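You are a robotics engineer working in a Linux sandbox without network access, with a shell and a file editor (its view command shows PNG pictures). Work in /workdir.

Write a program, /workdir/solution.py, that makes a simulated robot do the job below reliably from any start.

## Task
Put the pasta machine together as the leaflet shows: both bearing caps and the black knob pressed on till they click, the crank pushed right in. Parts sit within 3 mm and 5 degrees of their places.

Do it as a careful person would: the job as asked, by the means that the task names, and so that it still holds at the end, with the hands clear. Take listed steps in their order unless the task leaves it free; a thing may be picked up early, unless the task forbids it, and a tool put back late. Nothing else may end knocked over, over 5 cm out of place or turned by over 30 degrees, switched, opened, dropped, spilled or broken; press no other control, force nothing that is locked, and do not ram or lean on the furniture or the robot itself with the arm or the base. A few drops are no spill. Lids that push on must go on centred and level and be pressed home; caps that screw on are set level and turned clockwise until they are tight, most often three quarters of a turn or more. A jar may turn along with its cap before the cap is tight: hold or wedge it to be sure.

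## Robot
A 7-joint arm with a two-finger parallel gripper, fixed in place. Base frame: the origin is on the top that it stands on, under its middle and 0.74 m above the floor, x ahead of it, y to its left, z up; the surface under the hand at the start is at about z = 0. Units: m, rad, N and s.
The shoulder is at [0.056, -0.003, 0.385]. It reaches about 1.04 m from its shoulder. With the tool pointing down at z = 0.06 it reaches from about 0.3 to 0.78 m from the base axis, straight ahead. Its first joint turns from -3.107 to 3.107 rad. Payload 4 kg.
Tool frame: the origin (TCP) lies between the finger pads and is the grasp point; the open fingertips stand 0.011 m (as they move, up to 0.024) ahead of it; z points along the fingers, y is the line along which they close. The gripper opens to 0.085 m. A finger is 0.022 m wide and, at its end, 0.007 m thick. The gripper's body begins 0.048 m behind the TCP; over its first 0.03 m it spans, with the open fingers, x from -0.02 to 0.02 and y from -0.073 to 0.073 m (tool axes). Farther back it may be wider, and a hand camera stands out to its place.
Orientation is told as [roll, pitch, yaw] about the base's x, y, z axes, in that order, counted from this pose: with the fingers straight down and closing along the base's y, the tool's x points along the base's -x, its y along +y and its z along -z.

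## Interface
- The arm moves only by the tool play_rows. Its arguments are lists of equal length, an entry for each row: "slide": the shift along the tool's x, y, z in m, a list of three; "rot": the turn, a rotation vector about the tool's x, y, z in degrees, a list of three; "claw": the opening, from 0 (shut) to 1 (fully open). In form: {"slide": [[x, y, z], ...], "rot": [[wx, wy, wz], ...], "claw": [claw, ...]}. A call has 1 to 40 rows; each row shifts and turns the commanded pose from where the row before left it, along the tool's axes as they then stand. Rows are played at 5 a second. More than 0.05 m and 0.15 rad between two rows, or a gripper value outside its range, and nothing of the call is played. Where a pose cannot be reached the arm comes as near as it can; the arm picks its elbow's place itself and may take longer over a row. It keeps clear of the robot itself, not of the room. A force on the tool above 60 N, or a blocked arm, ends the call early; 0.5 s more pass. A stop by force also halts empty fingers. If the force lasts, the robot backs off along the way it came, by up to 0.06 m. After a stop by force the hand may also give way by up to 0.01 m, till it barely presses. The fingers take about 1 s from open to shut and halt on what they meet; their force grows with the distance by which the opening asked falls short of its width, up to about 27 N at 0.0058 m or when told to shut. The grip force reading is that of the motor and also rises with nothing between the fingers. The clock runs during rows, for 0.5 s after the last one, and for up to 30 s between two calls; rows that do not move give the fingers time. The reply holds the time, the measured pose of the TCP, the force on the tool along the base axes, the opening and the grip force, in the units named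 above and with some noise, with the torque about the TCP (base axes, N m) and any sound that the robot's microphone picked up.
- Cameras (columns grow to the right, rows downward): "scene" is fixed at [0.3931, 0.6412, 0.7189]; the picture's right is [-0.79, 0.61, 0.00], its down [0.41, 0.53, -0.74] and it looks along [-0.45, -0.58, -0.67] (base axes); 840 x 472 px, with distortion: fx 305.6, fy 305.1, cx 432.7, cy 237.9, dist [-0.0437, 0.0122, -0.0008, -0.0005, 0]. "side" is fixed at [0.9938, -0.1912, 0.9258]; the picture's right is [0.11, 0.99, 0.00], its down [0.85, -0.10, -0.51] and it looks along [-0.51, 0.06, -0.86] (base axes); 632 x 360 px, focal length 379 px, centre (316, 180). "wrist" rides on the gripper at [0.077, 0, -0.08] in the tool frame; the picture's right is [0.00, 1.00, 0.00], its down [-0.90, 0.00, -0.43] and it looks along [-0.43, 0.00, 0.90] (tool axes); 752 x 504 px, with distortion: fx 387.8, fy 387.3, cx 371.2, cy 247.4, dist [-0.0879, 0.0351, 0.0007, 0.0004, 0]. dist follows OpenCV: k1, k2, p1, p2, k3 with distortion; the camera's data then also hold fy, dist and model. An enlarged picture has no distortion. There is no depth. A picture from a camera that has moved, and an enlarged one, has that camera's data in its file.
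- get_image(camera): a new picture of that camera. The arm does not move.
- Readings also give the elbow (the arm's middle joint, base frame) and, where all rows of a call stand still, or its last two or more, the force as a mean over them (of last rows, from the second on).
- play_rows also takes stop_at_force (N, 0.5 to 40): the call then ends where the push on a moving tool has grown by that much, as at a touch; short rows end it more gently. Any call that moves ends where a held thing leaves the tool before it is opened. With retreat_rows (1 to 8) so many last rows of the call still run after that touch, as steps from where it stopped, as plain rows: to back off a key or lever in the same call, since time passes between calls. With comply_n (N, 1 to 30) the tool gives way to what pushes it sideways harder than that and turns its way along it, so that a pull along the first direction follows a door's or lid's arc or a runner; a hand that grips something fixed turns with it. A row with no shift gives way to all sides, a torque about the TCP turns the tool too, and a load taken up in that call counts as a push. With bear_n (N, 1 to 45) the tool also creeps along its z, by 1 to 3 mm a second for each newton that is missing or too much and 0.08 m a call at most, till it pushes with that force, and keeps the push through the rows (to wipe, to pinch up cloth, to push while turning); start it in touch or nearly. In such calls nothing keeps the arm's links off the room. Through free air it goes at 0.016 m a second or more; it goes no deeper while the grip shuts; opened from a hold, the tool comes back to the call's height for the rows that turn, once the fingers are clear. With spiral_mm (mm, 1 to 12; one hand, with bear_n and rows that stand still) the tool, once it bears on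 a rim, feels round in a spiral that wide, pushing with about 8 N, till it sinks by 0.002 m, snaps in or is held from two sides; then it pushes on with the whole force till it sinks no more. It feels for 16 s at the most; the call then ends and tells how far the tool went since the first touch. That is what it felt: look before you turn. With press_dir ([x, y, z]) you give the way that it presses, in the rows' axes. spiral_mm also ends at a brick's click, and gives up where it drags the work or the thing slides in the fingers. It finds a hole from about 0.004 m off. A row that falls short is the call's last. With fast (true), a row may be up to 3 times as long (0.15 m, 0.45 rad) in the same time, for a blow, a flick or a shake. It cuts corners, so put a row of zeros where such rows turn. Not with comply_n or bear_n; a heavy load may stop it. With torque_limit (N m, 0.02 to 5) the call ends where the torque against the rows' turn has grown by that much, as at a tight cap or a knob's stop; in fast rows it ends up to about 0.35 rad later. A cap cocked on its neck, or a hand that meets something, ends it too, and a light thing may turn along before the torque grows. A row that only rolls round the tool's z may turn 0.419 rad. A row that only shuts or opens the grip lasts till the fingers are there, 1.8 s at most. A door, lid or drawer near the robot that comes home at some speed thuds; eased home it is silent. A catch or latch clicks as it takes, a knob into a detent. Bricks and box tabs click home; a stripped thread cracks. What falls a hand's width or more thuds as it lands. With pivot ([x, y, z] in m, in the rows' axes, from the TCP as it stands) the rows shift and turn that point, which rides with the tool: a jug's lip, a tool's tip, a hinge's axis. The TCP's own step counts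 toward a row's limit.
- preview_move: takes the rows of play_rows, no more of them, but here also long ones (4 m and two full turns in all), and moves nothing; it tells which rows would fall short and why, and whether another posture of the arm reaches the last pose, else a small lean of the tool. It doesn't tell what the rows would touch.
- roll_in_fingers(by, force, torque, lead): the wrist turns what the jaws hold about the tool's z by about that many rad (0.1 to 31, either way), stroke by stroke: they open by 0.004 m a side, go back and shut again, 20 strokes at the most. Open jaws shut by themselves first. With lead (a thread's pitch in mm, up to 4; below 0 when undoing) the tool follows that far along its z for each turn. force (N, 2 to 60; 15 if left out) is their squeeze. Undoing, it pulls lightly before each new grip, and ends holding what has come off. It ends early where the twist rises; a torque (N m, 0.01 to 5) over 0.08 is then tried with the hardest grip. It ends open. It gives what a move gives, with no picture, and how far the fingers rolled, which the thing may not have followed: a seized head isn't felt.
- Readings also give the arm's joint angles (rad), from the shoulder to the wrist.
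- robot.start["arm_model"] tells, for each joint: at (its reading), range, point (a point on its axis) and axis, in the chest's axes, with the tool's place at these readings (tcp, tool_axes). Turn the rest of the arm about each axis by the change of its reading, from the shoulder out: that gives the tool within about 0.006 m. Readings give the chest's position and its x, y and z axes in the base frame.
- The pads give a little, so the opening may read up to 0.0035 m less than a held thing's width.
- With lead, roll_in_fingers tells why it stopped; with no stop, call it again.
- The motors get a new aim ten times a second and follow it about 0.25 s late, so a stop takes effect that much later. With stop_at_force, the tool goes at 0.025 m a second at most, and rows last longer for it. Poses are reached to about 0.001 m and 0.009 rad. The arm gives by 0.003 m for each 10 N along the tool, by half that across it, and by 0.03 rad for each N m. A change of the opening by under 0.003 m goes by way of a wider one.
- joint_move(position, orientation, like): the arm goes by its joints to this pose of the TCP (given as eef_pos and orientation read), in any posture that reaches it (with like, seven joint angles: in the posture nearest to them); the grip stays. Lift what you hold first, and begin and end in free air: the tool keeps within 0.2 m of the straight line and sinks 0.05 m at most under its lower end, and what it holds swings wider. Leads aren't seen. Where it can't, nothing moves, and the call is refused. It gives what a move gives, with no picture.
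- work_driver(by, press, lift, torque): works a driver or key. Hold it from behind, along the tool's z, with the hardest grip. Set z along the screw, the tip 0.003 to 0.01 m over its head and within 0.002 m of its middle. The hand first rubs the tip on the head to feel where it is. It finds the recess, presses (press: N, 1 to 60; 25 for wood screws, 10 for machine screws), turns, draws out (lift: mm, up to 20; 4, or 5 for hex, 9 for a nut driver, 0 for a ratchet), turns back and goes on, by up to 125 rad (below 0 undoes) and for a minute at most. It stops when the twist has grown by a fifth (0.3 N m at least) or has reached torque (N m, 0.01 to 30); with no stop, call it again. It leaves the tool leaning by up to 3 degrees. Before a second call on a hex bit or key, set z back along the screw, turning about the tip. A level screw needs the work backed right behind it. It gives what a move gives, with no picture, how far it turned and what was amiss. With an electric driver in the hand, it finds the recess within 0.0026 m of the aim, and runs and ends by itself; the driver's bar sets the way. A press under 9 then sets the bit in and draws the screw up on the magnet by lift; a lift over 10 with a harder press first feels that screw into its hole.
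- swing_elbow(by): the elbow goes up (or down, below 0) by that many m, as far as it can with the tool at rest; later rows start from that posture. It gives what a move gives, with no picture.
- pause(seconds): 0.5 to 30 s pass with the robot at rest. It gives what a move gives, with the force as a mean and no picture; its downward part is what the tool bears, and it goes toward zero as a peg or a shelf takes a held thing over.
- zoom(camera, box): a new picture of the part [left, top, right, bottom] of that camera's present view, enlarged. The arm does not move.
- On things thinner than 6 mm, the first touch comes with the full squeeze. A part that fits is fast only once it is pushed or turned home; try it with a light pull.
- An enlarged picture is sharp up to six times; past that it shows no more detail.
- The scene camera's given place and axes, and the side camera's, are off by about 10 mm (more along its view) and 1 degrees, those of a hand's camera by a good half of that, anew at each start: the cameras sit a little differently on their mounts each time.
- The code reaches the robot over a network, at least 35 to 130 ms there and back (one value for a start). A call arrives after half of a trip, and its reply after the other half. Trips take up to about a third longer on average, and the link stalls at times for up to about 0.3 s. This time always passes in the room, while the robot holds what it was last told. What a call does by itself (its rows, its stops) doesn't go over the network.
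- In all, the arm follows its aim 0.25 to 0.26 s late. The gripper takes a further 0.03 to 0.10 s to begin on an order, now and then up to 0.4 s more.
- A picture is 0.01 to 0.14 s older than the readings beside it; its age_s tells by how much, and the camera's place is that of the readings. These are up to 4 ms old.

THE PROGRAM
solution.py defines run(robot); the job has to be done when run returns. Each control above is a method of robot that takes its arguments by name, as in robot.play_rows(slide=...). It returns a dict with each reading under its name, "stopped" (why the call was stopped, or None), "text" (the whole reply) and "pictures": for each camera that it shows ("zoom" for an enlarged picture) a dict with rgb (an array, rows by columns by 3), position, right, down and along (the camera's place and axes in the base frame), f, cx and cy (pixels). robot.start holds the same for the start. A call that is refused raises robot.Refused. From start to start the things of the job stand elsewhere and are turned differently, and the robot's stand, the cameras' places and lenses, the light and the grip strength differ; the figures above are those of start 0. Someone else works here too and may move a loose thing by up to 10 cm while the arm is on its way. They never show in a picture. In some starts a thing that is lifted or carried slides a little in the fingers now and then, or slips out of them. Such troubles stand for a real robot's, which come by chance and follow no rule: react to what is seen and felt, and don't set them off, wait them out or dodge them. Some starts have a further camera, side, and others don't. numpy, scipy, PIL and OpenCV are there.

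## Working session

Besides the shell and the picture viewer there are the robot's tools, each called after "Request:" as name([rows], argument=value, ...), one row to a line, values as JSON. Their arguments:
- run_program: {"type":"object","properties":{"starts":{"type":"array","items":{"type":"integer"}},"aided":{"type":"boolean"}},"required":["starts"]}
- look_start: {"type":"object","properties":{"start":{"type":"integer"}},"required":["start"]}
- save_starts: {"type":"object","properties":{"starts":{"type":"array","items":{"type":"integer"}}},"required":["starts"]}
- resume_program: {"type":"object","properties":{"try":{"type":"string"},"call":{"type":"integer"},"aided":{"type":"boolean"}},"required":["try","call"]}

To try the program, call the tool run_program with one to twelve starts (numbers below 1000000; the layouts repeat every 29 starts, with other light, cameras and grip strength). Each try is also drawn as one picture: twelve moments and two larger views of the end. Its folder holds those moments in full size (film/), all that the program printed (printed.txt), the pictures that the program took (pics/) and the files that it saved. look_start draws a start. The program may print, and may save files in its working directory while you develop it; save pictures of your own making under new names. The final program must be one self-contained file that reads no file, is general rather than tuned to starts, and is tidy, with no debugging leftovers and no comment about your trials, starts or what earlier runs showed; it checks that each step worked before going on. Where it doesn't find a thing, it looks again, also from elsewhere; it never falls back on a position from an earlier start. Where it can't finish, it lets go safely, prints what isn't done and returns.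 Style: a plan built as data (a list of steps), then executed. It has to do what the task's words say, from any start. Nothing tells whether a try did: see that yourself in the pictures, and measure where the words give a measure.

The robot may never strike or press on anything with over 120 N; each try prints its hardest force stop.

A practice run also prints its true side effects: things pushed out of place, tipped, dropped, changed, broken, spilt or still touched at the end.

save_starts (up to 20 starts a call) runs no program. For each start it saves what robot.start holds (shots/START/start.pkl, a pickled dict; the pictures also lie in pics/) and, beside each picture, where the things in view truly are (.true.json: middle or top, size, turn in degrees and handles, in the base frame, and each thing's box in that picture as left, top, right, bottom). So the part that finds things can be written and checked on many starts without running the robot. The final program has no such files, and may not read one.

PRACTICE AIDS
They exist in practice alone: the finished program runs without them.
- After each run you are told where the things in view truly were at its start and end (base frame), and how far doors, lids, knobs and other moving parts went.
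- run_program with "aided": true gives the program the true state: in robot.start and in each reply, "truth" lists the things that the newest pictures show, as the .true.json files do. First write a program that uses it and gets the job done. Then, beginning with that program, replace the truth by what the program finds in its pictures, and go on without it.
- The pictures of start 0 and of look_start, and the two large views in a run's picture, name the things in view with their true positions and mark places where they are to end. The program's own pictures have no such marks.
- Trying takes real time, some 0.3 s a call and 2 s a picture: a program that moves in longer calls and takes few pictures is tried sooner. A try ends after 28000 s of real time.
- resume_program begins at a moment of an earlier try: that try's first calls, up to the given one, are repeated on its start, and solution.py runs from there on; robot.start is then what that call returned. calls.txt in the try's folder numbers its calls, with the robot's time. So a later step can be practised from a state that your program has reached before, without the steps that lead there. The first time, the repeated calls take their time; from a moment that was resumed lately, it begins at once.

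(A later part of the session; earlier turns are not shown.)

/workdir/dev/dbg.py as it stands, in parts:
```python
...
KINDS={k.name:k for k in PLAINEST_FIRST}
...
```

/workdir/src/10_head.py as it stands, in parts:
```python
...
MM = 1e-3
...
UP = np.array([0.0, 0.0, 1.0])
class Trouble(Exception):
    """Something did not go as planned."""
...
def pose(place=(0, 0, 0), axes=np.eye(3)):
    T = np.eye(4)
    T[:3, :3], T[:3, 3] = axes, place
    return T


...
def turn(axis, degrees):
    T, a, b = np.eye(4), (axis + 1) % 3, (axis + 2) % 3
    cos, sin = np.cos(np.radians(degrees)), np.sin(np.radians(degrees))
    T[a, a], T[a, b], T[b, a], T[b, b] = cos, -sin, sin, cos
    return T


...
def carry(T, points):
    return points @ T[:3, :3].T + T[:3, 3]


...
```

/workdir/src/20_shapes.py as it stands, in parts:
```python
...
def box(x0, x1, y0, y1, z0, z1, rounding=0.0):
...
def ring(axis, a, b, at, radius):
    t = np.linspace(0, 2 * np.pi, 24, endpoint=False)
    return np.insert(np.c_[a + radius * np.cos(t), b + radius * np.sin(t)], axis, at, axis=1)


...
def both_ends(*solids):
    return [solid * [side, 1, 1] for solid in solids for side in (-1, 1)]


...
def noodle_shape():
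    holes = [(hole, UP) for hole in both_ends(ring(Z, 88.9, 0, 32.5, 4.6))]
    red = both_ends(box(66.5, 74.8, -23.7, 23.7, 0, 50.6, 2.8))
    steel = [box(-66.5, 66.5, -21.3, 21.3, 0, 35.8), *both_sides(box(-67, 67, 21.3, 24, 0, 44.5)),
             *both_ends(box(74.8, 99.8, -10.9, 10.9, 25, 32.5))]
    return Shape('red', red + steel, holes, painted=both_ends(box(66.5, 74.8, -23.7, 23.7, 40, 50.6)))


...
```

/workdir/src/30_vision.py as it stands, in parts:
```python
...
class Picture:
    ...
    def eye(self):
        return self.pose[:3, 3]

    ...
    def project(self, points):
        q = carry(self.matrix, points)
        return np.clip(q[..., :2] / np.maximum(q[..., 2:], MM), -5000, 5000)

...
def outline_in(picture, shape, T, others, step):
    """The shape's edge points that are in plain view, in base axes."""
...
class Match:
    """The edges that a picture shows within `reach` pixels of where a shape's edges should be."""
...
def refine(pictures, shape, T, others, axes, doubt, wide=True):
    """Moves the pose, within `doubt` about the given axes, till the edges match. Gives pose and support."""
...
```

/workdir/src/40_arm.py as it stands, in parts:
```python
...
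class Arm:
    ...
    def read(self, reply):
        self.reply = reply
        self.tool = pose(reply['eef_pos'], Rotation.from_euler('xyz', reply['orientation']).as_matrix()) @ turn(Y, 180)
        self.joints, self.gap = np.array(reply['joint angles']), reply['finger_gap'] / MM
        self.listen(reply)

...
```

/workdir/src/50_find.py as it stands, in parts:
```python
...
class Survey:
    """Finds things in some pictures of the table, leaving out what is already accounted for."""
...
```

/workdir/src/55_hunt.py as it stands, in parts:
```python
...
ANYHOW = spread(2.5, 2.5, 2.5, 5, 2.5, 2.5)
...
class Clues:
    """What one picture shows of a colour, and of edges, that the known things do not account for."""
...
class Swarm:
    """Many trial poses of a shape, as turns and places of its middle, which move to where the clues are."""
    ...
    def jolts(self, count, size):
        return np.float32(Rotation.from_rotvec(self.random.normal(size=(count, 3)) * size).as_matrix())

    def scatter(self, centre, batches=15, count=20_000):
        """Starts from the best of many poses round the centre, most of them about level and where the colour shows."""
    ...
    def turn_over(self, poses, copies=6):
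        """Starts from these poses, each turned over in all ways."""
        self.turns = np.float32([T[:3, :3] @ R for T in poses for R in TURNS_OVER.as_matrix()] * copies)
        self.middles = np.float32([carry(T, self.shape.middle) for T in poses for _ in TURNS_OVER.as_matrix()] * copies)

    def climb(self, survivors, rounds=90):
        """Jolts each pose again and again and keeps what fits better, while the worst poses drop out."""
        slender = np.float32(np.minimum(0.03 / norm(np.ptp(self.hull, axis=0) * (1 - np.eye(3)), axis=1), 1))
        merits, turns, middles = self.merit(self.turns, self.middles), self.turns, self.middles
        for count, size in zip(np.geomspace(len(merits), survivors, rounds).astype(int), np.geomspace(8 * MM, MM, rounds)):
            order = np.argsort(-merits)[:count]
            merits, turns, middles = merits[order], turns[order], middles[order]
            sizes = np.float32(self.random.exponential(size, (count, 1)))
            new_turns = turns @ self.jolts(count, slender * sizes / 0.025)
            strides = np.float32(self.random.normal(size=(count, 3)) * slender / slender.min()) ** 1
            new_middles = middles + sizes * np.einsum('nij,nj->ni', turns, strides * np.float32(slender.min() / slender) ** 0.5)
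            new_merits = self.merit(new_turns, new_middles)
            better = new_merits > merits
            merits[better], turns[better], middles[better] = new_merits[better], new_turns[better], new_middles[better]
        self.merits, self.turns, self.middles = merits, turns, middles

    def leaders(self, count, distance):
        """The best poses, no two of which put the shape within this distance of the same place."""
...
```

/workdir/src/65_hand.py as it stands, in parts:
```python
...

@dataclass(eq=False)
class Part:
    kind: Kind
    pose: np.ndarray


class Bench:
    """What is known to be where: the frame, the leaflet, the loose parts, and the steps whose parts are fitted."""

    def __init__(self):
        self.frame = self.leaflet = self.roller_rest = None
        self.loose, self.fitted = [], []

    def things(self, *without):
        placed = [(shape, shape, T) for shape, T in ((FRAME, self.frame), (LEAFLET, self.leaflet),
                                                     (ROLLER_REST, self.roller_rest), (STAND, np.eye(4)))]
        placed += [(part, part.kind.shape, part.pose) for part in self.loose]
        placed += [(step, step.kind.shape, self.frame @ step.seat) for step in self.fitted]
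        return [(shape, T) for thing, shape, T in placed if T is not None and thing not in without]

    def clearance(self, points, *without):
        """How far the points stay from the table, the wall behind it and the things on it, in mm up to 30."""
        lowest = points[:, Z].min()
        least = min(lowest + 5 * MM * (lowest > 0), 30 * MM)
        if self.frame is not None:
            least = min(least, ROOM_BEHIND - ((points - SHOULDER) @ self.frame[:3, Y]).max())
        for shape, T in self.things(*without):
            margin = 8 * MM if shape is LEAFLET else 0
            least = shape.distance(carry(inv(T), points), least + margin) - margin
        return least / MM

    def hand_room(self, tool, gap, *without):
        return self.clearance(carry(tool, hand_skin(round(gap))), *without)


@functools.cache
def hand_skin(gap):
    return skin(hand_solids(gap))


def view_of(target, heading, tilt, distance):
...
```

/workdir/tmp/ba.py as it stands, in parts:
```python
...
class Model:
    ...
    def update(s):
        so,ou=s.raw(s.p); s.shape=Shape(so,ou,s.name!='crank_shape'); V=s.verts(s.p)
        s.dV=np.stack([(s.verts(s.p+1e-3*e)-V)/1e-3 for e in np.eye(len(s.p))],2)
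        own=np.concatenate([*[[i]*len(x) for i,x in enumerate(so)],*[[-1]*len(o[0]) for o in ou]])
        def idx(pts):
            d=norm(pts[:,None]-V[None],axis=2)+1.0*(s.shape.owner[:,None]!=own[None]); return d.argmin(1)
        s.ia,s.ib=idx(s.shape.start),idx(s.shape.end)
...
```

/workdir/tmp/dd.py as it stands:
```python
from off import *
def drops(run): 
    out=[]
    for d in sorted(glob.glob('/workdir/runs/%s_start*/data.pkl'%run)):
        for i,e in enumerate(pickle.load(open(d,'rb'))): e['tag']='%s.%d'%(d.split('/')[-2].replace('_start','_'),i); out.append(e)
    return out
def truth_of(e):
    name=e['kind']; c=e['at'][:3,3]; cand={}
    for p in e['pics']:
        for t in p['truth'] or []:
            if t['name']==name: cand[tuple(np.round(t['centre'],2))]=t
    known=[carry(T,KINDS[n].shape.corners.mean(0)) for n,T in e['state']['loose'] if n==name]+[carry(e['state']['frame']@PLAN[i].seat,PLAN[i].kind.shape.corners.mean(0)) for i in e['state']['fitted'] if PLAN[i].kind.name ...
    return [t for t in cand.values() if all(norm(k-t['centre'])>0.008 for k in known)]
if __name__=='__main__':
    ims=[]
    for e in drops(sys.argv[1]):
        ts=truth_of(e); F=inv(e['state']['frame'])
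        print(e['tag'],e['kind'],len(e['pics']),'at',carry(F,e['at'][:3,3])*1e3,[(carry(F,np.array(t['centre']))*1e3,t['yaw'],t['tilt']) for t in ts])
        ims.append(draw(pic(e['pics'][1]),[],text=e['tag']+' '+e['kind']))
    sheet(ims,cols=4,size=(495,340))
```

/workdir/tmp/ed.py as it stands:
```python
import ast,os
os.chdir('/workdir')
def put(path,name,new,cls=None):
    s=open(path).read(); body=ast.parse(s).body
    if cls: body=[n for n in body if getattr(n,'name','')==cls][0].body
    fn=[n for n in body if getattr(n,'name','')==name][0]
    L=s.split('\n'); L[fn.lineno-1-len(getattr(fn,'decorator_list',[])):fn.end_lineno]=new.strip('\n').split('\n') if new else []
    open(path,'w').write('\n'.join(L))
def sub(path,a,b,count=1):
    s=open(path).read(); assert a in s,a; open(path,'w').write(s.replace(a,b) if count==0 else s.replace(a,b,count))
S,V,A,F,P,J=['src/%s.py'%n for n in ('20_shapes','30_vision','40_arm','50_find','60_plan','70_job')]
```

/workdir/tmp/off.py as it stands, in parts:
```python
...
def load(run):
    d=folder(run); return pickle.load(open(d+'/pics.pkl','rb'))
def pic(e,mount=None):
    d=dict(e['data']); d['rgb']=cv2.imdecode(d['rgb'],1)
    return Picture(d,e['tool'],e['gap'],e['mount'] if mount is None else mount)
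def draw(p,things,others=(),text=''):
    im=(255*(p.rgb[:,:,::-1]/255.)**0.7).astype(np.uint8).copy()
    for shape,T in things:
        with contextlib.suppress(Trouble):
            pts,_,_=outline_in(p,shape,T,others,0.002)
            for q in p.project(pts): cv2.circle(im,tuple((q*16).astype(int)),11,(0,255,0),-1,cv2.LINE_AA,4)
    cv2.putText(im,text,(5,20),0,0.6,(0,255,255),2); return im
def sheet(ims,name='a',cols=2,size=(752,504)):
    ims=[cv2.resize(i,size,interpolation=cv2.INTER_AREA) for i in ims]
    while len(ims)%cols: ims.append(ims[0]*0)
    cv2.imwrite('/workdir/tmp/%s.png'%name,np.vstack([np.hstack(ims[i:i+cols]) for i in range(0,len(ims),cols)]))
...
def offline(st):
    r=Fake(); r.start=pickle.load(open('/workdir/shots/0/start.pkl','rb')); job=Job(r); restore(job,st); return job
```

```bash
cd /workdir/tmp && python3 dd.py 024 2>&1 | cut -c1-220
```

```text
024_0.0 crumb tray 5 at [ 18.07 -26.85 151.86] [(array([  1.75, -25.52,  25.07]), 137.0, 9)]
024_0.1 scraper 5 at [-69.63 -15.65 153.61] [(array([-15.26,   7.  ,  76.06]), 153.0, 49)]
024_0.2 scraper 5 at [-100.93  -64.1   155.15] [(array([-127.66,  -43.26,   55.  ]), 118.0, 85), (array([-15.26,   7.  ,  76.06]), 153.0, 49)]
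024_1.0 scraper 5 at [-99.13 -54.03 150.48] [(array([-31.11, -44.02,  54.  ]), -44.0, 98)]
024_1.1 steel roller 5 at [-95.71   1.39 163.46] [(array([-232.61,    2.04,   20.  ]), -132.0, 90)]
024_1.2 steel roller 5 at [-27.74 -30.3  176.89] [(array([-6.34, -6.56, 65.  ]), 64.0, 122), (array([-232.61,    2.04,   20.  ]), -132.0, 90)]
024_2.0 steel roller 5 at [-16.63 -25.37 183.97] [(array([-11.23,  -8.48, 111.91]), 46.0, 104)]
024_2.1 bearing cap 5 at [ -11.38 -110.11  142.08] [(array([  20.08, -418.48, -732.15]), -135.0, 90)]
024_2.2 bearing cap 5 at [ -25.89 -123.76  142.69] [(array([ -27.46, -123.73,   20.89]), 169.0, 0), (array([  20.08, -418.48, -732.15]), -135.0, 90)]
024_3.0 bearing cap 5 at [ 66.8  -20.33 142.64] [(array([-228.85, -304.55, -732.12]), -1.0, 90)]
024_3.1 hopper 5 at [-171.33   18.52  164.8 ] [(array([-214.02,   32.82,   27.84]), -179.0, 23)]
024_3.2 hopper lid 5 at [127.26 -69.2  131.18] [(array([ 152.11, -132.98,   17.02]), 124.0, 180)]
024_4.0 hopper 5 at [-50.99   1.65 161.91] [(array([  5.87, 179.34,  21.88]), 175.0, 79)]
024_4.1 hopper lid 5 at [  6.78  -5.06 171.46] [(array([  5.13,  -5.22, 131.88]), 135.0, 7)]
024_4.2 noodle attachment 5 at [ 14.59 -68.1  161.22] [(array([  65.3 , -120.47,   36.91]), 162.0, 159)]
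024_5.0 noodle attachment 5 at [ 40.15 -64.25 193.52] [(array([  17.91, -126.58,   30.1 ]), 143.0, 106)]
024_5.1 crank 5 at [137.21  10.48 129.06] [(array([170.75,   9.08,   9.14]), 161.0, 88)]
```

View /workdir/tmp/a.png

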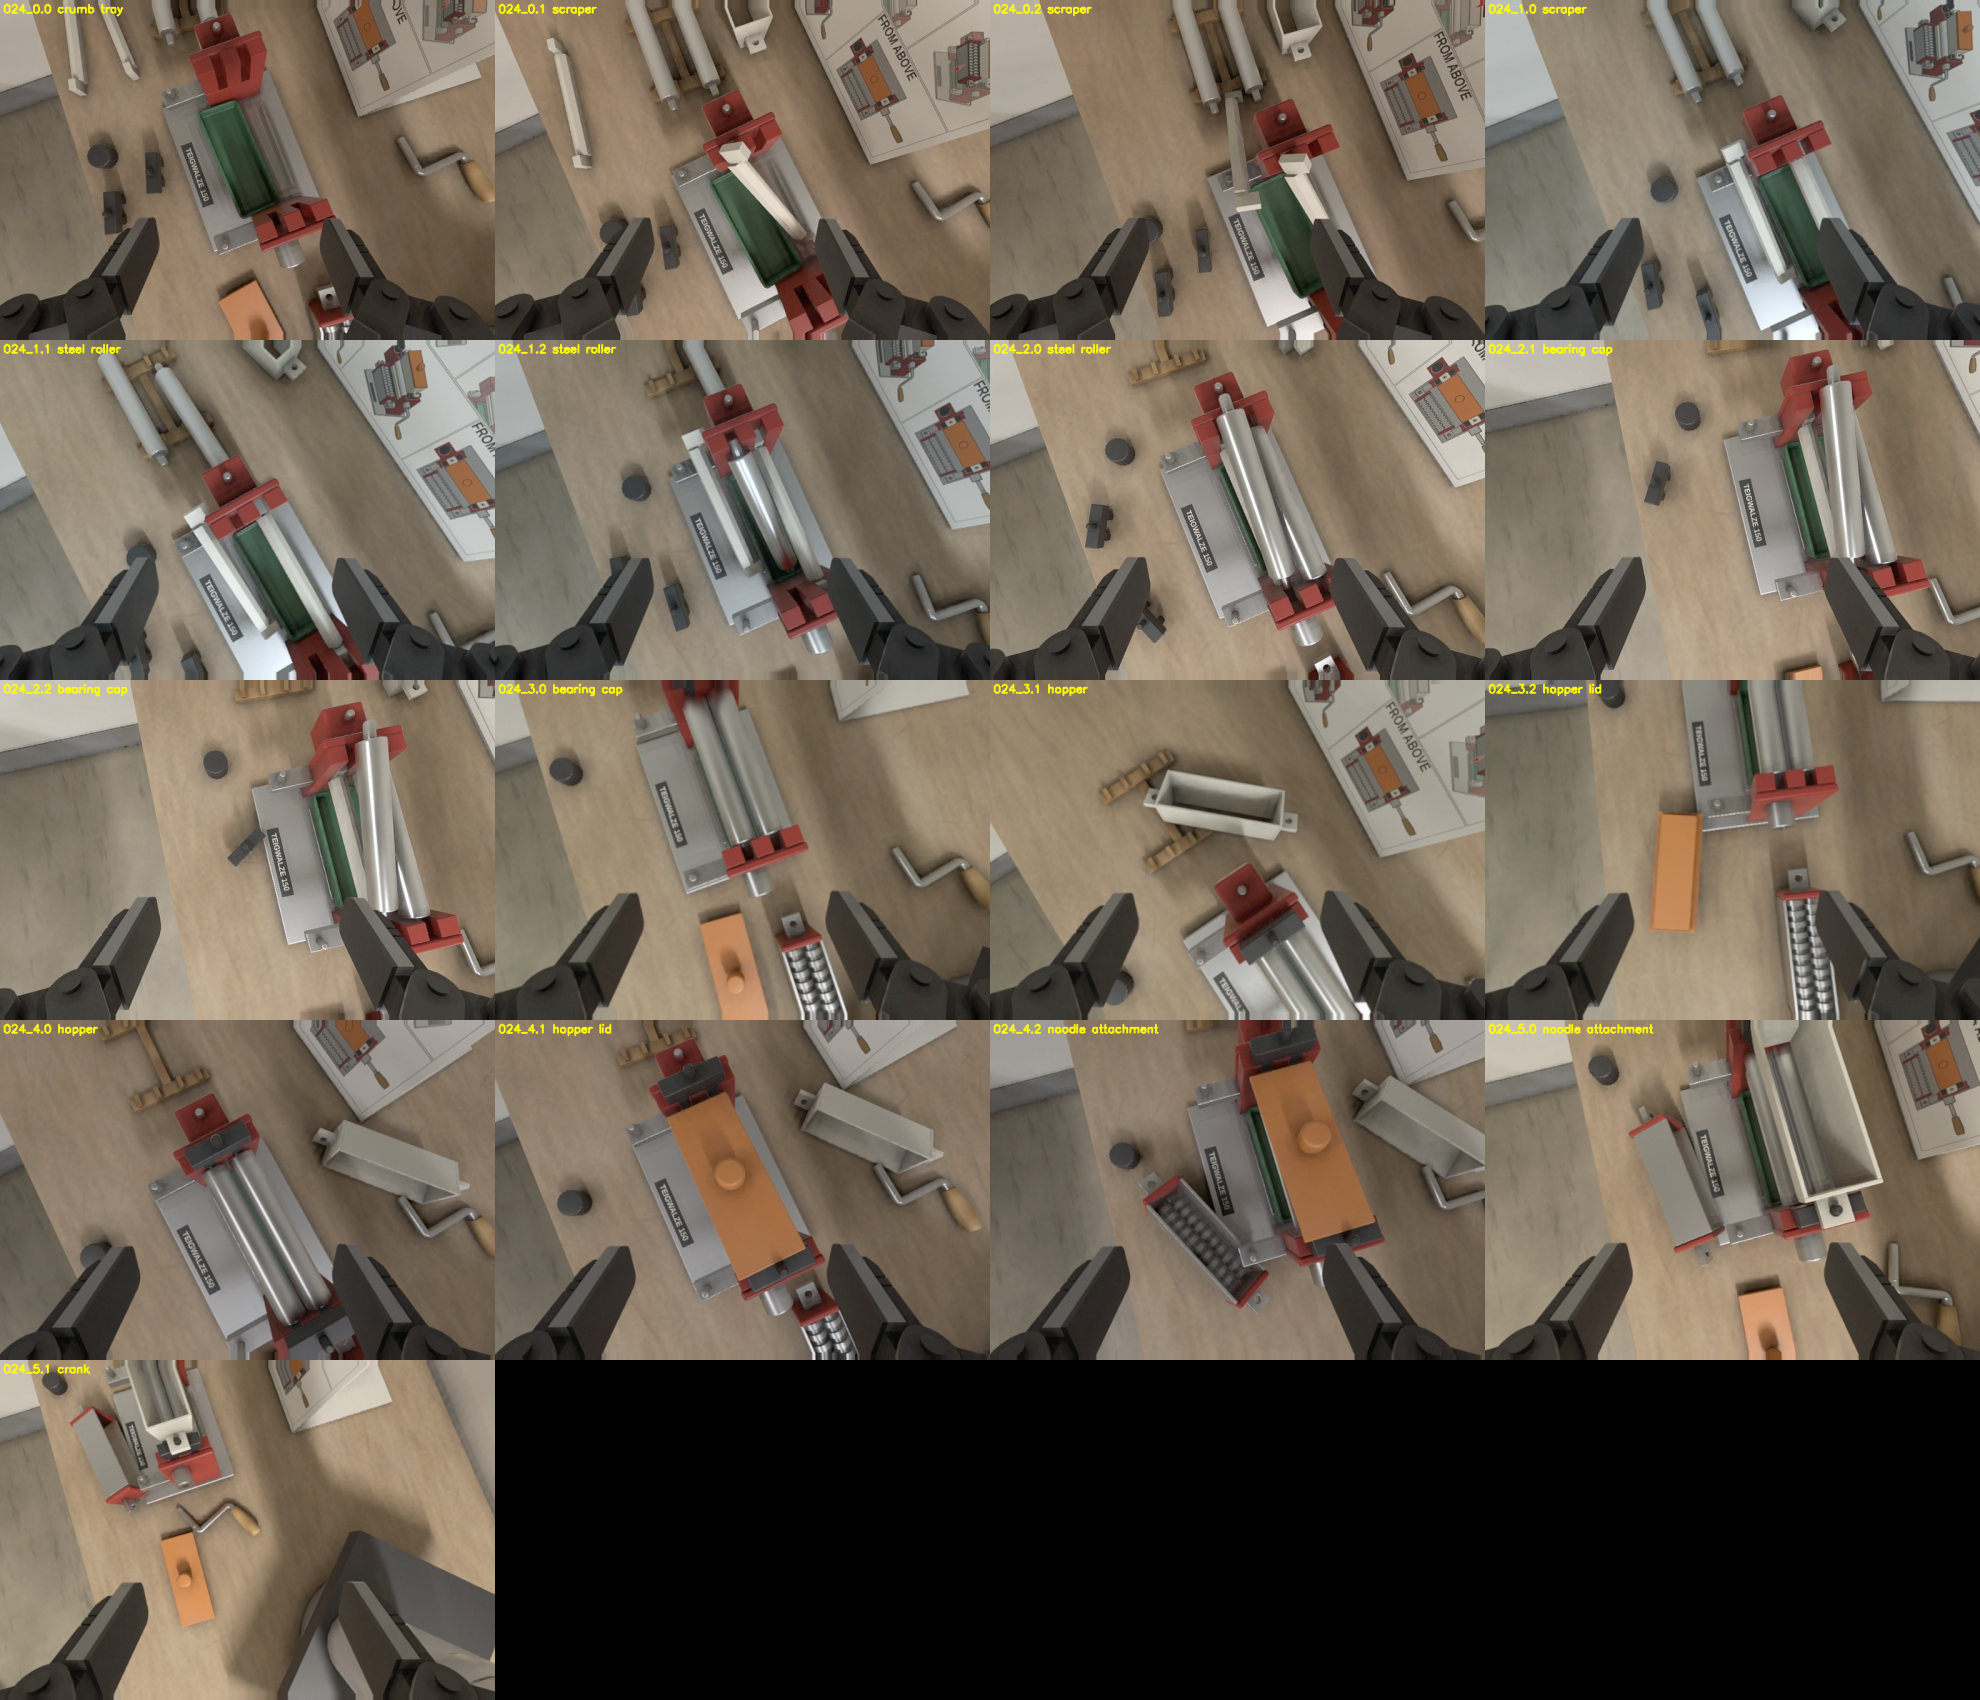

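```bash
cd /workdir/tmp && cat > z1.py <<'EOF'
from dd import *
ims=[]
for e in drops('024'):
    if e['tag'] in ('024_0.0','024_4.2','024_5.0'):
        t=truth_of(e)[0]
        for p in e['pics'][:5]:
            P=pic(p); c=P.project(np.array(t['centre'])).astype(int)
            im=draw(P,[]); im=cv2.copyMakeBorder(im,200,200,200,200,0)[c[1]+200-140:c[1]+200+140,c[0]+200-140:c[0]+200+140]
            ims.append(cv2.resize(im,(400,400),interpolation=cv2.INTER_CUBIC))
sheet(ims,cols=5,size=(400,400))
EOF
python3 z1.py
```

```text
(no output)
```

View /workdir/tmp/a.png

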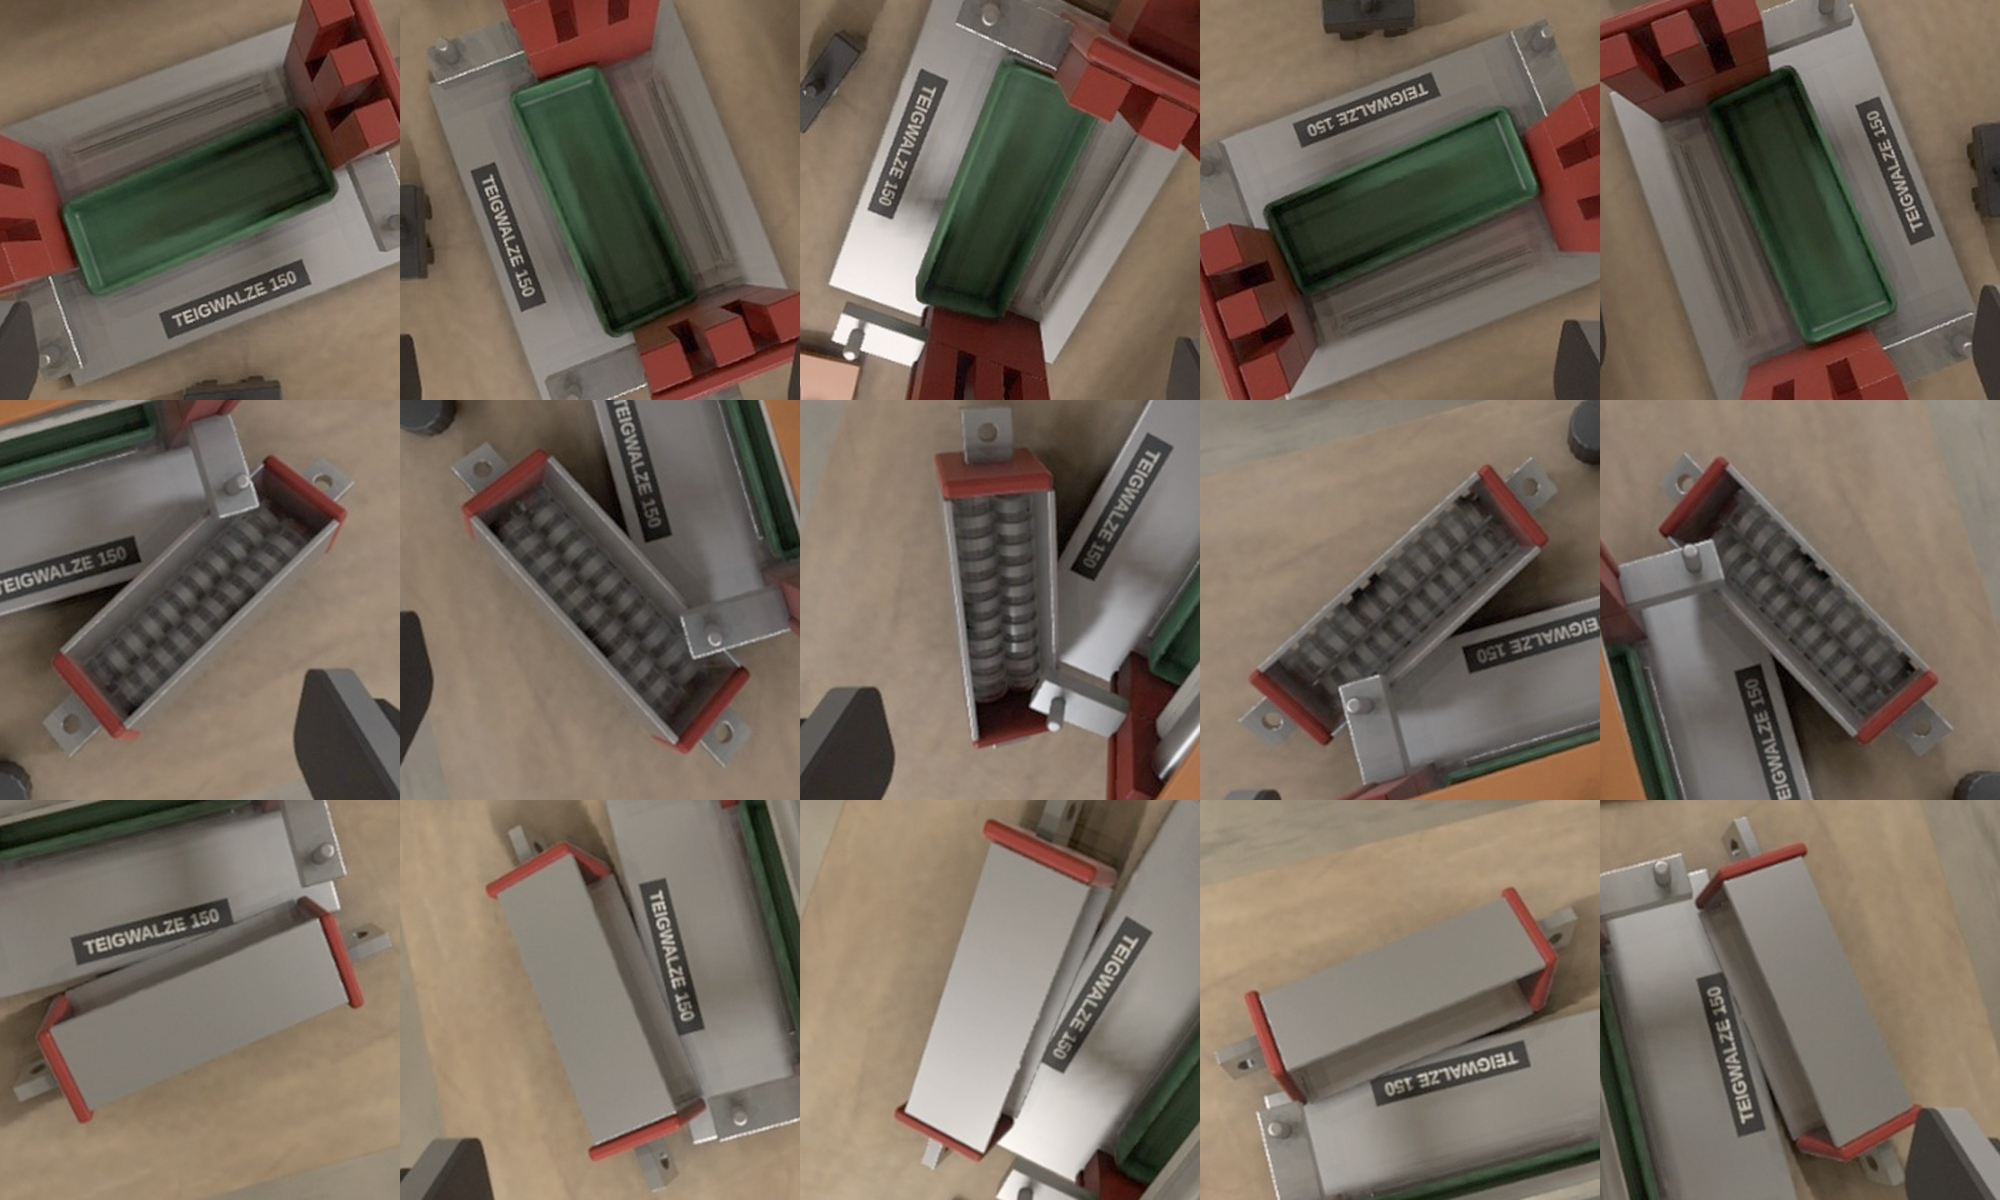

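```bash
cd /workdir/tmp && cat > e.py <<'EOF'
from ed import *
U='src/55_hunt.py'
put(U,'climb','''
    def climb(self, survivors, rounds=90):
        """Jolts each pose again and again and keeps what fits better, while the worst poses drop out."""
        arms = np.maximum(norm(np.ptp(self.hull, axis=0) * (1 - np.eye(3)), axis=1), 0.03)
        merits, turns, middles = self.merit(self.turns, self.middles), self.turns, self.middles
        for count, size in zip(np.geomspace(len(merits), survivors, rounds).astype(int), np.geomspace(8 * MM, MM, rounds)):
            order = np.argsort(-merits)[:count]
            merits, turns, middles = merits[order], turns[order], middles[order]
            sizes = self.random.exponential(size, (count, 1))
            strides = sizes * self.random.normal(size=(count, 3)) * np.sqrt(arms.max() / arms)
            new_turns = turns @ self.jolts(count, 1.2 * sizes / arms)
            new_middles = middles + np.einsum('nij,nj->ni', turns, np.float32(strides))
            new_merits = self.merit(new_turns, new_middles)
            better = new_merits > merits
            merits[better], turns[better], middles[better] = new_merits[better], new_turns[better], new_middles[better]
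        self.merits, self.turns, self.middles = merits, turns, middles
''','Swarm')
s=open(U).read().rstrip('\n')+'''


@dataclass
class Sighting:
    pose: np.ndarray
    support: float                 # the share of its edges that the pictures show
    merit: float                   # how well it explains what the known things do not
    evidence: float                # edges that show, less those that do not


def sight(survey, swarm, T):
    """The pose made exact, with what speaks for it."""
    shape, pictures = swarm.shape, []
    for picture in survey.pictures:
        with contextlib.suppress(Trouble):
            outline_in(picture, shape, T, survey.known, 8 * MM)
            pictures.append(picture)
    if not pictures:
        raise Trouble('it is out of sight')
    for _ in range(2):
        T, support = refine(pictures, shape, T, survey.known, T @ pose(shape.middle), ANYHOW, wide=False)
    merit = swarm.merit(np.float32([T[:3, :3]]), np.float32([carry(T, shape.middle)]))[0]
    matches = [Match(picture, shape, T, survey.known, 4) for picture in pictures]
    return Sighting(T, support, merit, sum(match.worth @ (match.hit - 0.5) for match in matches))


def sightings(survey, shape, centre, hints=()):
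    """The likeliest poses of a thing that lies anyhow, somewhere round the centre."""
    swarm = Swarm(shape, [Clues(picture, survey.masks[picture][shape.colour], survey.known) for picture in survey.pictures])
    swarm.scatter(centre)
    swarm.climb(300)
    swarm.turn_over([*hints, *swarm.leaders(4, 20 * MM)])
    swarm.climb(len(swarm.turns) // 3)
    found = []
    for T in [*hints, *swarm.leaders(8, 5 * MM)]:
        with contextlib.suppress(Trouble):
            found.append(sight(survey, swarm, T))
    for best in sorted(found, key=lambda s: -s.support - s.merit / 2)[:1]:
        for angle in (90, 180, 270):
            with contextlib.suppress(Trouble):
                found.append(sight(survey, swarm, best.pose @ pose(shape.middle) @ turn(X, angle) @ pose(-shape.middle)))
    return found
'''
open(U,'w').write(s)
sub(S,"steel = [box(-66.5, 66.5, -21.3, 21.3, 0, 35.8),","steel = [box(-66.5, 66.5, -21.3, 21.3, 20, 35.8),")
sub(S,"holes = [(hole, UP) for hole in both_ends(ring(Z, 88.9, 0, 32.5, 4.6))]","holes = [(hole, side * UP) for z, side in ((32.5, 1), (25, -1)) for hole in both_ends(ring(Z, 88.9, 0, z, 4.6))]")
EOF
python3 e.py
cat > ht.py <<'EOF'
from dd import *
import time
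def setup(e):
    job=offline(e['state'])
    if job.bench.roller_rest is None:
        for p in e['pics']:
            for t in p['truth']:
                if t['name']=='roller rest': job.bench.roller_rest=pose([*t['centre'][:2],0])@turn(Z,t['yaw'])
    return job
PREV={}
if __name__=='__main__':
  ims=[]; 
  try: PREV=pickle.load(open('prev.pkl','rb'))
  except: pass
  for e in drops(sys.argv[1]):
    if len(sys.argv)>2 and not any(e['tag'][4:].startswith(a) for a in sys.argv[2].split(',')): continue
    job=setup(e); pics=[pic(p) for p in e['pics']]; kind=KINDS[e['kind']]; shape=kind.shape
    job.bench.loose+=[Part(KINDS[n],T) for k,(n,T) in PREV.items() if k[:-1]==e['tag'][:-1] and k<e['tag']]
    t=time.time(); h=Survey(pics,job.stocktaker.tint,job.bench.things())
    out=sightings(h,shape,e['at'][:3,3]); ts=truth_of(e)
    def err(T): return min(norm(carry(T,kind.shape.middle)-t['centre'])/MM for t in ts)
    out.sort(key=lambda o:-o.support-o.merit/2)
    print(e['tag'],e['kind'],'%.0fs'%(time.time()-t),[t['tilt'] for t in ts])
    for o in out[:5]: print('     s%.2f m%.2f v%.0f c%.0f e%.0f t%.0f'%(o.support,o.merit,o.evidence,job.bench.clearance(carry(o.pose,shape.skin)),err(o.pose),np.degrees(np.arccos(o.pose[2,2]))),flush=True)
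    if out: 
        ims.append(draw(pics[1],[(kind.shape,out[0].pose)],text=e['tag']))
        if err(out[0].pose)<12:
            try: PREV.update(pickle.load(open('prev.pkl','rb')))
            except: pass
            PREV[e['tag']]=(kind.name,out[0].pose); pickle.dump(PREV,open('prev.pkl','wb'))
  sheet(ims,cols=4,size=(495,340))
EOF
export OMP_NUM_THREADS=1; (python3 ht.py 024 0,1,2 > h0.txt 2>&1 &  python3 ht.py 024 3,4,5 > h1.txt 2>&1; wait); cat h0.txt h1.txt
```

```text
024_0.0 crumb tray 16s [9]
     s0.87 m0.58 v260 c-0 e1 t168
     s0.87 m0.55 v257 c0 e1 t168
     s0.85 m0.56 v247 c2 e4 t179
     s0.81 m0.55 v275 c-2 e1 t14
     s0.80 m0.55 v274 c-2 e1 t13
024_0.1 scraper 15s [49]
     s0.72 m0.39 v279 c-3 e3 t52
     s0.67 m0.26 v167 c-4 e8 t119
     s0.59 m0.32 v87 c-4 e5 t46
     s0.56 m0.34 v70 c-0 e17 t104
     s0.54 m0.32 v13 c-5 e7 t49
024_0.2 scraper 16s [85, 49]
     s0.86 m0.56 v358 c1 e1 t85
     s0.86 m0.56 v368 c1 e1 t85
     s0.86 m0.56 v358 c1 e1 t85
     s0.85 m0.56 v360 c1 e1 t85
     s0.86 m0.54 v372 c1 e1 t85
024_1.0 scraper 17s [98]
     s0.75 m0.50 v244 c1 e0 t97
     s0.75 m0.49 v239 c1 e0 t97
     s0.76 m0.48 v249 c1 e0 t97
     s0.76 m0.48 v248 c1 e0 t97
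     s0.75 m0.48 v251 c1 e0 t97
024_1.1 steel roller 13s [90]
     s0.98 m0.73 v194 c0 e1 t178
     s0.99 m0.70 v197 c1 e1 t159
     s0.98 m0.72 v191 c1 e1 t179
     s0.98 m0.70 v196 c0 e1 t144
     s0.97 m0.72 v194 c0 e1 t176
024_1.2 steel roller 13s [122, 90]
     s0.89 m0.32 v222 c-10 e1 t98
     s0.88 m0.30 v218 c-10 e1 t147
     s0.88 m0.32 v214 c-10 e1 t33
     s0.89 m0.29 v222 c-10 e1 t122
     s0.88 m0.31 v213 c-10 e1 t82
024_2.0 steel roller 12s [104]
     s0.94 m0.42 v357 c-0 e1 t45
     s0.94 m0.40 v353 c-0 e1 t135
     s0.95 m0.38 v362 c-0 e1 t49
     s0.94 m0.39 v359 c-0 e1 t132
     s0.56 m0.31 v51 c-4 e6 t102
024_2.1 bearing cap 13s [90]
     s0.80 m0.08 v42 c-7 e789 t18
     s0.74 m0.07 v30 c-7 e790 t22
     s0.64 m0.25 v37 c-7 e800 t20
     s0.64 m0.23 v31 c-7 e792 t148
     s0.62 m0.25 v33 c-7 e800 t22
024_2.2 bearing cap 12s [0, 90]
     s0.97 m0.99 v133 c5 e1 t0
     s0.74 m0.93 v66 c3 e5 t16
     s0.69 m0.88 v55 c7 e8 t28
     s0.70 m0.83 v75 c-0 e3 t139
     s0.67 m0.88 v48 c6 e7 t29
024_3.0 bearing cap 15s [90]
     s0.83 m0.21 v36 c-7 e918 t2
     s0.68 m0.15 v28 c-8 e947 t15
     s0.65 m0.16 v30 c-8 e957 t64
     s0.60 m0.17 v24 c-8 e957 t73
     s0.58 m0.16 v9 c-8 e956 t122
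024_3.1 hopper 16s [23]
     s0.82 m0.77 v552 c2 e1 t24
     s0.82 m0.77 v557 c2 e1 t24
     s0.82 m0.77 v555 c2 e1 t24
     s0.82 m0.76 v557 c2 e1 t24
     s0.82 m0.76 v555 c2 e1 t24
024_3.2 hopper lid 16s [180]
     s0.92 m0.91 v465 c7 e1 t179
     s0.92 m0.92 v467 c7 e1 t179
     s0.92 m0.91 v469 c7 e1 t179
     s0.92 m0.91 v466 c7 e1 t179
     s0.92 m0.91 v469 c7 e1 t179
024_4.0 hopper 16s [79]
     s0.89 m0.64 v343 c-0 e0 t79
     s0.89 m0.63 v355 c-0 e0 t79
     s0.89 m0.64 v352 c-0 e0 t79
     s0.88 m0.64 v351 c-0 e0 t79
     s0.88 m0.63 v350 c-0 e0 t79
024_4.1 hopper lid 14s [7]
     s0.90 m0.70 v431 c0 e1 t7
     s0.90 m0.70 v430 c0 e1 t7
     s0.90 m0.70 v429 c0 e1 t7
     s0.90 m0.68 v430 c0 e1 t7
     s0.90 m0.68 v434 c0 e1 t7
024_4.2 noodle attachment 14s [159]
     s0.66 m0.78 v238 c-5 e2 t21
     s0.61 m0.79 v182 c-5 e2 t21
     s0.82 m0.36 v461 c-1 e1 t159
     s0.62 m0.72 v153 c-2 e5 t9
     s0.62 m0.72 v161 c-5 e5 t9
024_5.0 noodle attachment 13s [106]
     s0.87 m0.46 v508 c1 e1 t106
     s0.50 m0.58 v28 c0 e4 t15
     s0.53 m0.50 v54 c-1 e2 t14
     s0.43 m0.58 v-125 c8 e11 t4
     s0.42 m0.56 v-114 c8 e11 t3
024_5.1 crank 14s [88]
     s0.76 m0.66 v145 c-1 e2 t4
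     s0.73 m0.71 v138 c3 e3 t6
     s0.76 m0.64 v136 c-2 e2 t10
     s0.70 m0.68 v110 c-0 e4 t13
     s0.72 m0.63 v106 c-1 e5 t16
```

```bash
cd /workdir && grep -h " held " runs/022_start63/log.txt | awk '{print $4,$5, $(NF-2),$(NF-1),$NF}' | sed 's/<.* \[/ [/' | awk '{k=$1; if(!(k in s)){s[k]=1; print}}' ; grep -h -m3 "TROUBLE" runs/022_start5[89]/log.txt runs/022_start6[1367]/log.txt | cut -c1-330; cat tmp/dry.py | head -70
```

```text
crumb tray [0.1, -0.1, 0.1]
scraper [-0.3, 0.4, 0.2]
steel roller [-1.3, 0.4, -2.4]
bearing cap [-1.0, -0.7, -0.1]
hopper [0.2, -0.3, -0.2]
noodle attachment [-0.4, 0.9, -5.4]
crank [-0.2, 0.3, -0.9]
gap knob [0.3, 0.8, -0.7]
 224 372s TROUBLE it slipped out of the fingers heard: thud | stopped in row 21: the held thing left the tool; the commanded pose is now the measured one
 273 462s TROUBLE it is not where it was 
 286 502s TROUBLE it is not where it was 
  55 122s TROUBLE it slipped out of the fingers stopped in row 25: the held thing left the tool; the commanded pose is now the measured one
  80 198s TROUBLE it was not found 
 105 271s TROUBLE there is no way to hold it 
 132 242s TROUBLE it slipped out of the fingers heard: thud | stopped in row 14: the held thing left the tool; the commanded pose is now the measured one
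  94 163s TROUBLE it is not where it was 
 449 667s TROUBLE there is no room for the hand 
 494 740s TROUBLE it does not go in 
  51 115s TROUBLE it slipped out of the fingers stopped in row 24: the held thing left the tool; the commanded pose is now the measured one
  84 208s TROUBLE it slipped out of the fingers heard: thud | stopped in row 40: the held thing left the tool; the commanded pose is now the measured one
 109 283s TROUBLE it was not found 
 151 248s TROUBLE it does not go in 
exec(open("/workdir/tmp/off.py").read())
import truth as TR, time
os.chdir('/workdir')
class Robot:
    class Refused(Exception): pass
    def __init__(s,start):
        s.start=start; s.T=pose(start['eef_pos'],Rotation.from_euler('xyz',start['orientation']).as_matrix())@turn(Y,180); s.width=0; s.t=0; s.gap=85; s.path=[]
    def reply(s):
        q=joints_for(s.T); el=carry(pose(SHOULDER)@turn(Z,np.degrees(q[0]))@turn(Y,np.degrees(q[1])),UP*UPPER_ARM)
        return {'eef_pos':s.T[:3,3],'orientation':Rotation.from_matrix((s.T@turn(Y,180))[:3,:3]).as_euler('xyz'),'finger_gap':s.gap*MM,'text':'','stopped':None,'elbow':el,'joint angles':q,'time_s':s.t,'contact_force':np.zeros(3),'grasp_force':0}
    def play_rows(s,slide,rot,claw,**k):
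        for a,b in zip(slide,rot):
            s.T=s.T@from_vector(np.r_[a,np.radians(b)]); s.t+=0.2; s.path.append(s.T)
            if not reachable(s.T): BAD.append((STEPNAME[0],CALLS[0],joints_for(s.T),norm(wrist_of(s.T)-SHOULDER)))
        s.gap=claw[-1]*85 or s.width; s.t+=0.5; CALLS[0]+=1
        return s.reply()
BAD=[]
Hand.photo=lambda h:None
Hand.look_at_held=lambda h:None
def _la(job,part,picture): job.hand.robot.width=part.kind.width
Job.look_at=_la
Job.follow_frame=lambda *a:None
confirm=lambda pictures,shape,T,*a:(T,1.0)
_press=Job.press
def press(job,step,force): _press(job,step,force); job.hand.clicked=True
Job.press=press
def find_frame(s):
    target=np.array([0.44,0,0]); s.hand.look_from([view_of(target,0,25,680)]); s.bench.frame=WORLD['frame']; return []
Stocktaker.find_frame=find_frame
Stocktaker.measure_frame=lambda s,pictures,*a:note('frame',len(pictures))
def find_parts(s,pictures):
    s.bench.leaflet=WORLD['leaflet']
    if not s.measured: s.bench.loose=WORLD['parts']
    return True
Stocktaker.find_parts=find_parts
checkpoint=lambda *a:None
def world(n):
    th=TR.truth(n); W=dict(frame=from_truth(dict(name='pasta machine frame',centre=[0.455,-0.1725],yaw=135)),parts=[])
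    W['leaflet']=None
    for t in th:
        if t['name']=='pasta machine frame': W['frame']=from_truth(t)
        elif t['name']=='leaflet': W['leaflet']=from_truth(t)
        elif t['name'] in KINDS: W['parts'].append(Part(KINDS[t['name']],from_truth(t)))
    if W['leaflet'] is None: W['leaflet']=W['frame']@shift(-200,190)
    return W
if __name__=='__main__':
  for n in map(int,sys.argv[1:]):
    WORLD=world(n); BAD.clear(); CALLS[0]=0; t0=time.time(); LOG=open('/workdir/tmp/dry%d.txt'%n,'w')
    r=Robot(pickle.load(open('shots/%d/start.pkl'%n,'rb'))); job=Job(r); ATTEMPTS=1
    for step in PLAN:
        note('STEP',step.title)
        if job.stocktaker.measured and not any(p.kind is step.kind for p in job.bench.loose): job.bench.fitted.append(step); print('  skip',step.title[:12]); continue
        if job.carry_out(step): 
            job.hand.held=None; job.hand.aim=r.T=raised(r.T,0.3)
    job.free_hand()
    print(n,'calls',CALLS[0],'sim %.0f'%r.t,'cpu %.0f'%(time.time()-t0),'bad',len(BAD),BAD[:1],flush=True)
```

Request:
look_start(start=6)

```text
time_s: 0.0
eef_pos: [0.4382, 0.175, 0.2977]
orientation: [0.0, 0.0, 0.0]
contact_force: [-0.2, 0.4, -0.1]
torque: [-0.01, 0.03, -0.02]
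finger_gap: 0.0852
grasp_force: 0.0
joint angles: [-0.012, 0.447, -0.625, 1.756, 0.298, 1.035, 2.421]
elbow: [0.2378, -0.0086, 0.768]
chest position: [-0.0, 0.0, 0.3848]
chest axes: [[1.0, 0.0, 0.0], [0.0, 1.0, 0.0], [0.0, 0.0, 1.0]]
pictures: runs/025_start6/pics/000_scene.png, runs/025_start6/pics/000_wrist.png, runs/025_start6/pics/000_side.png
```

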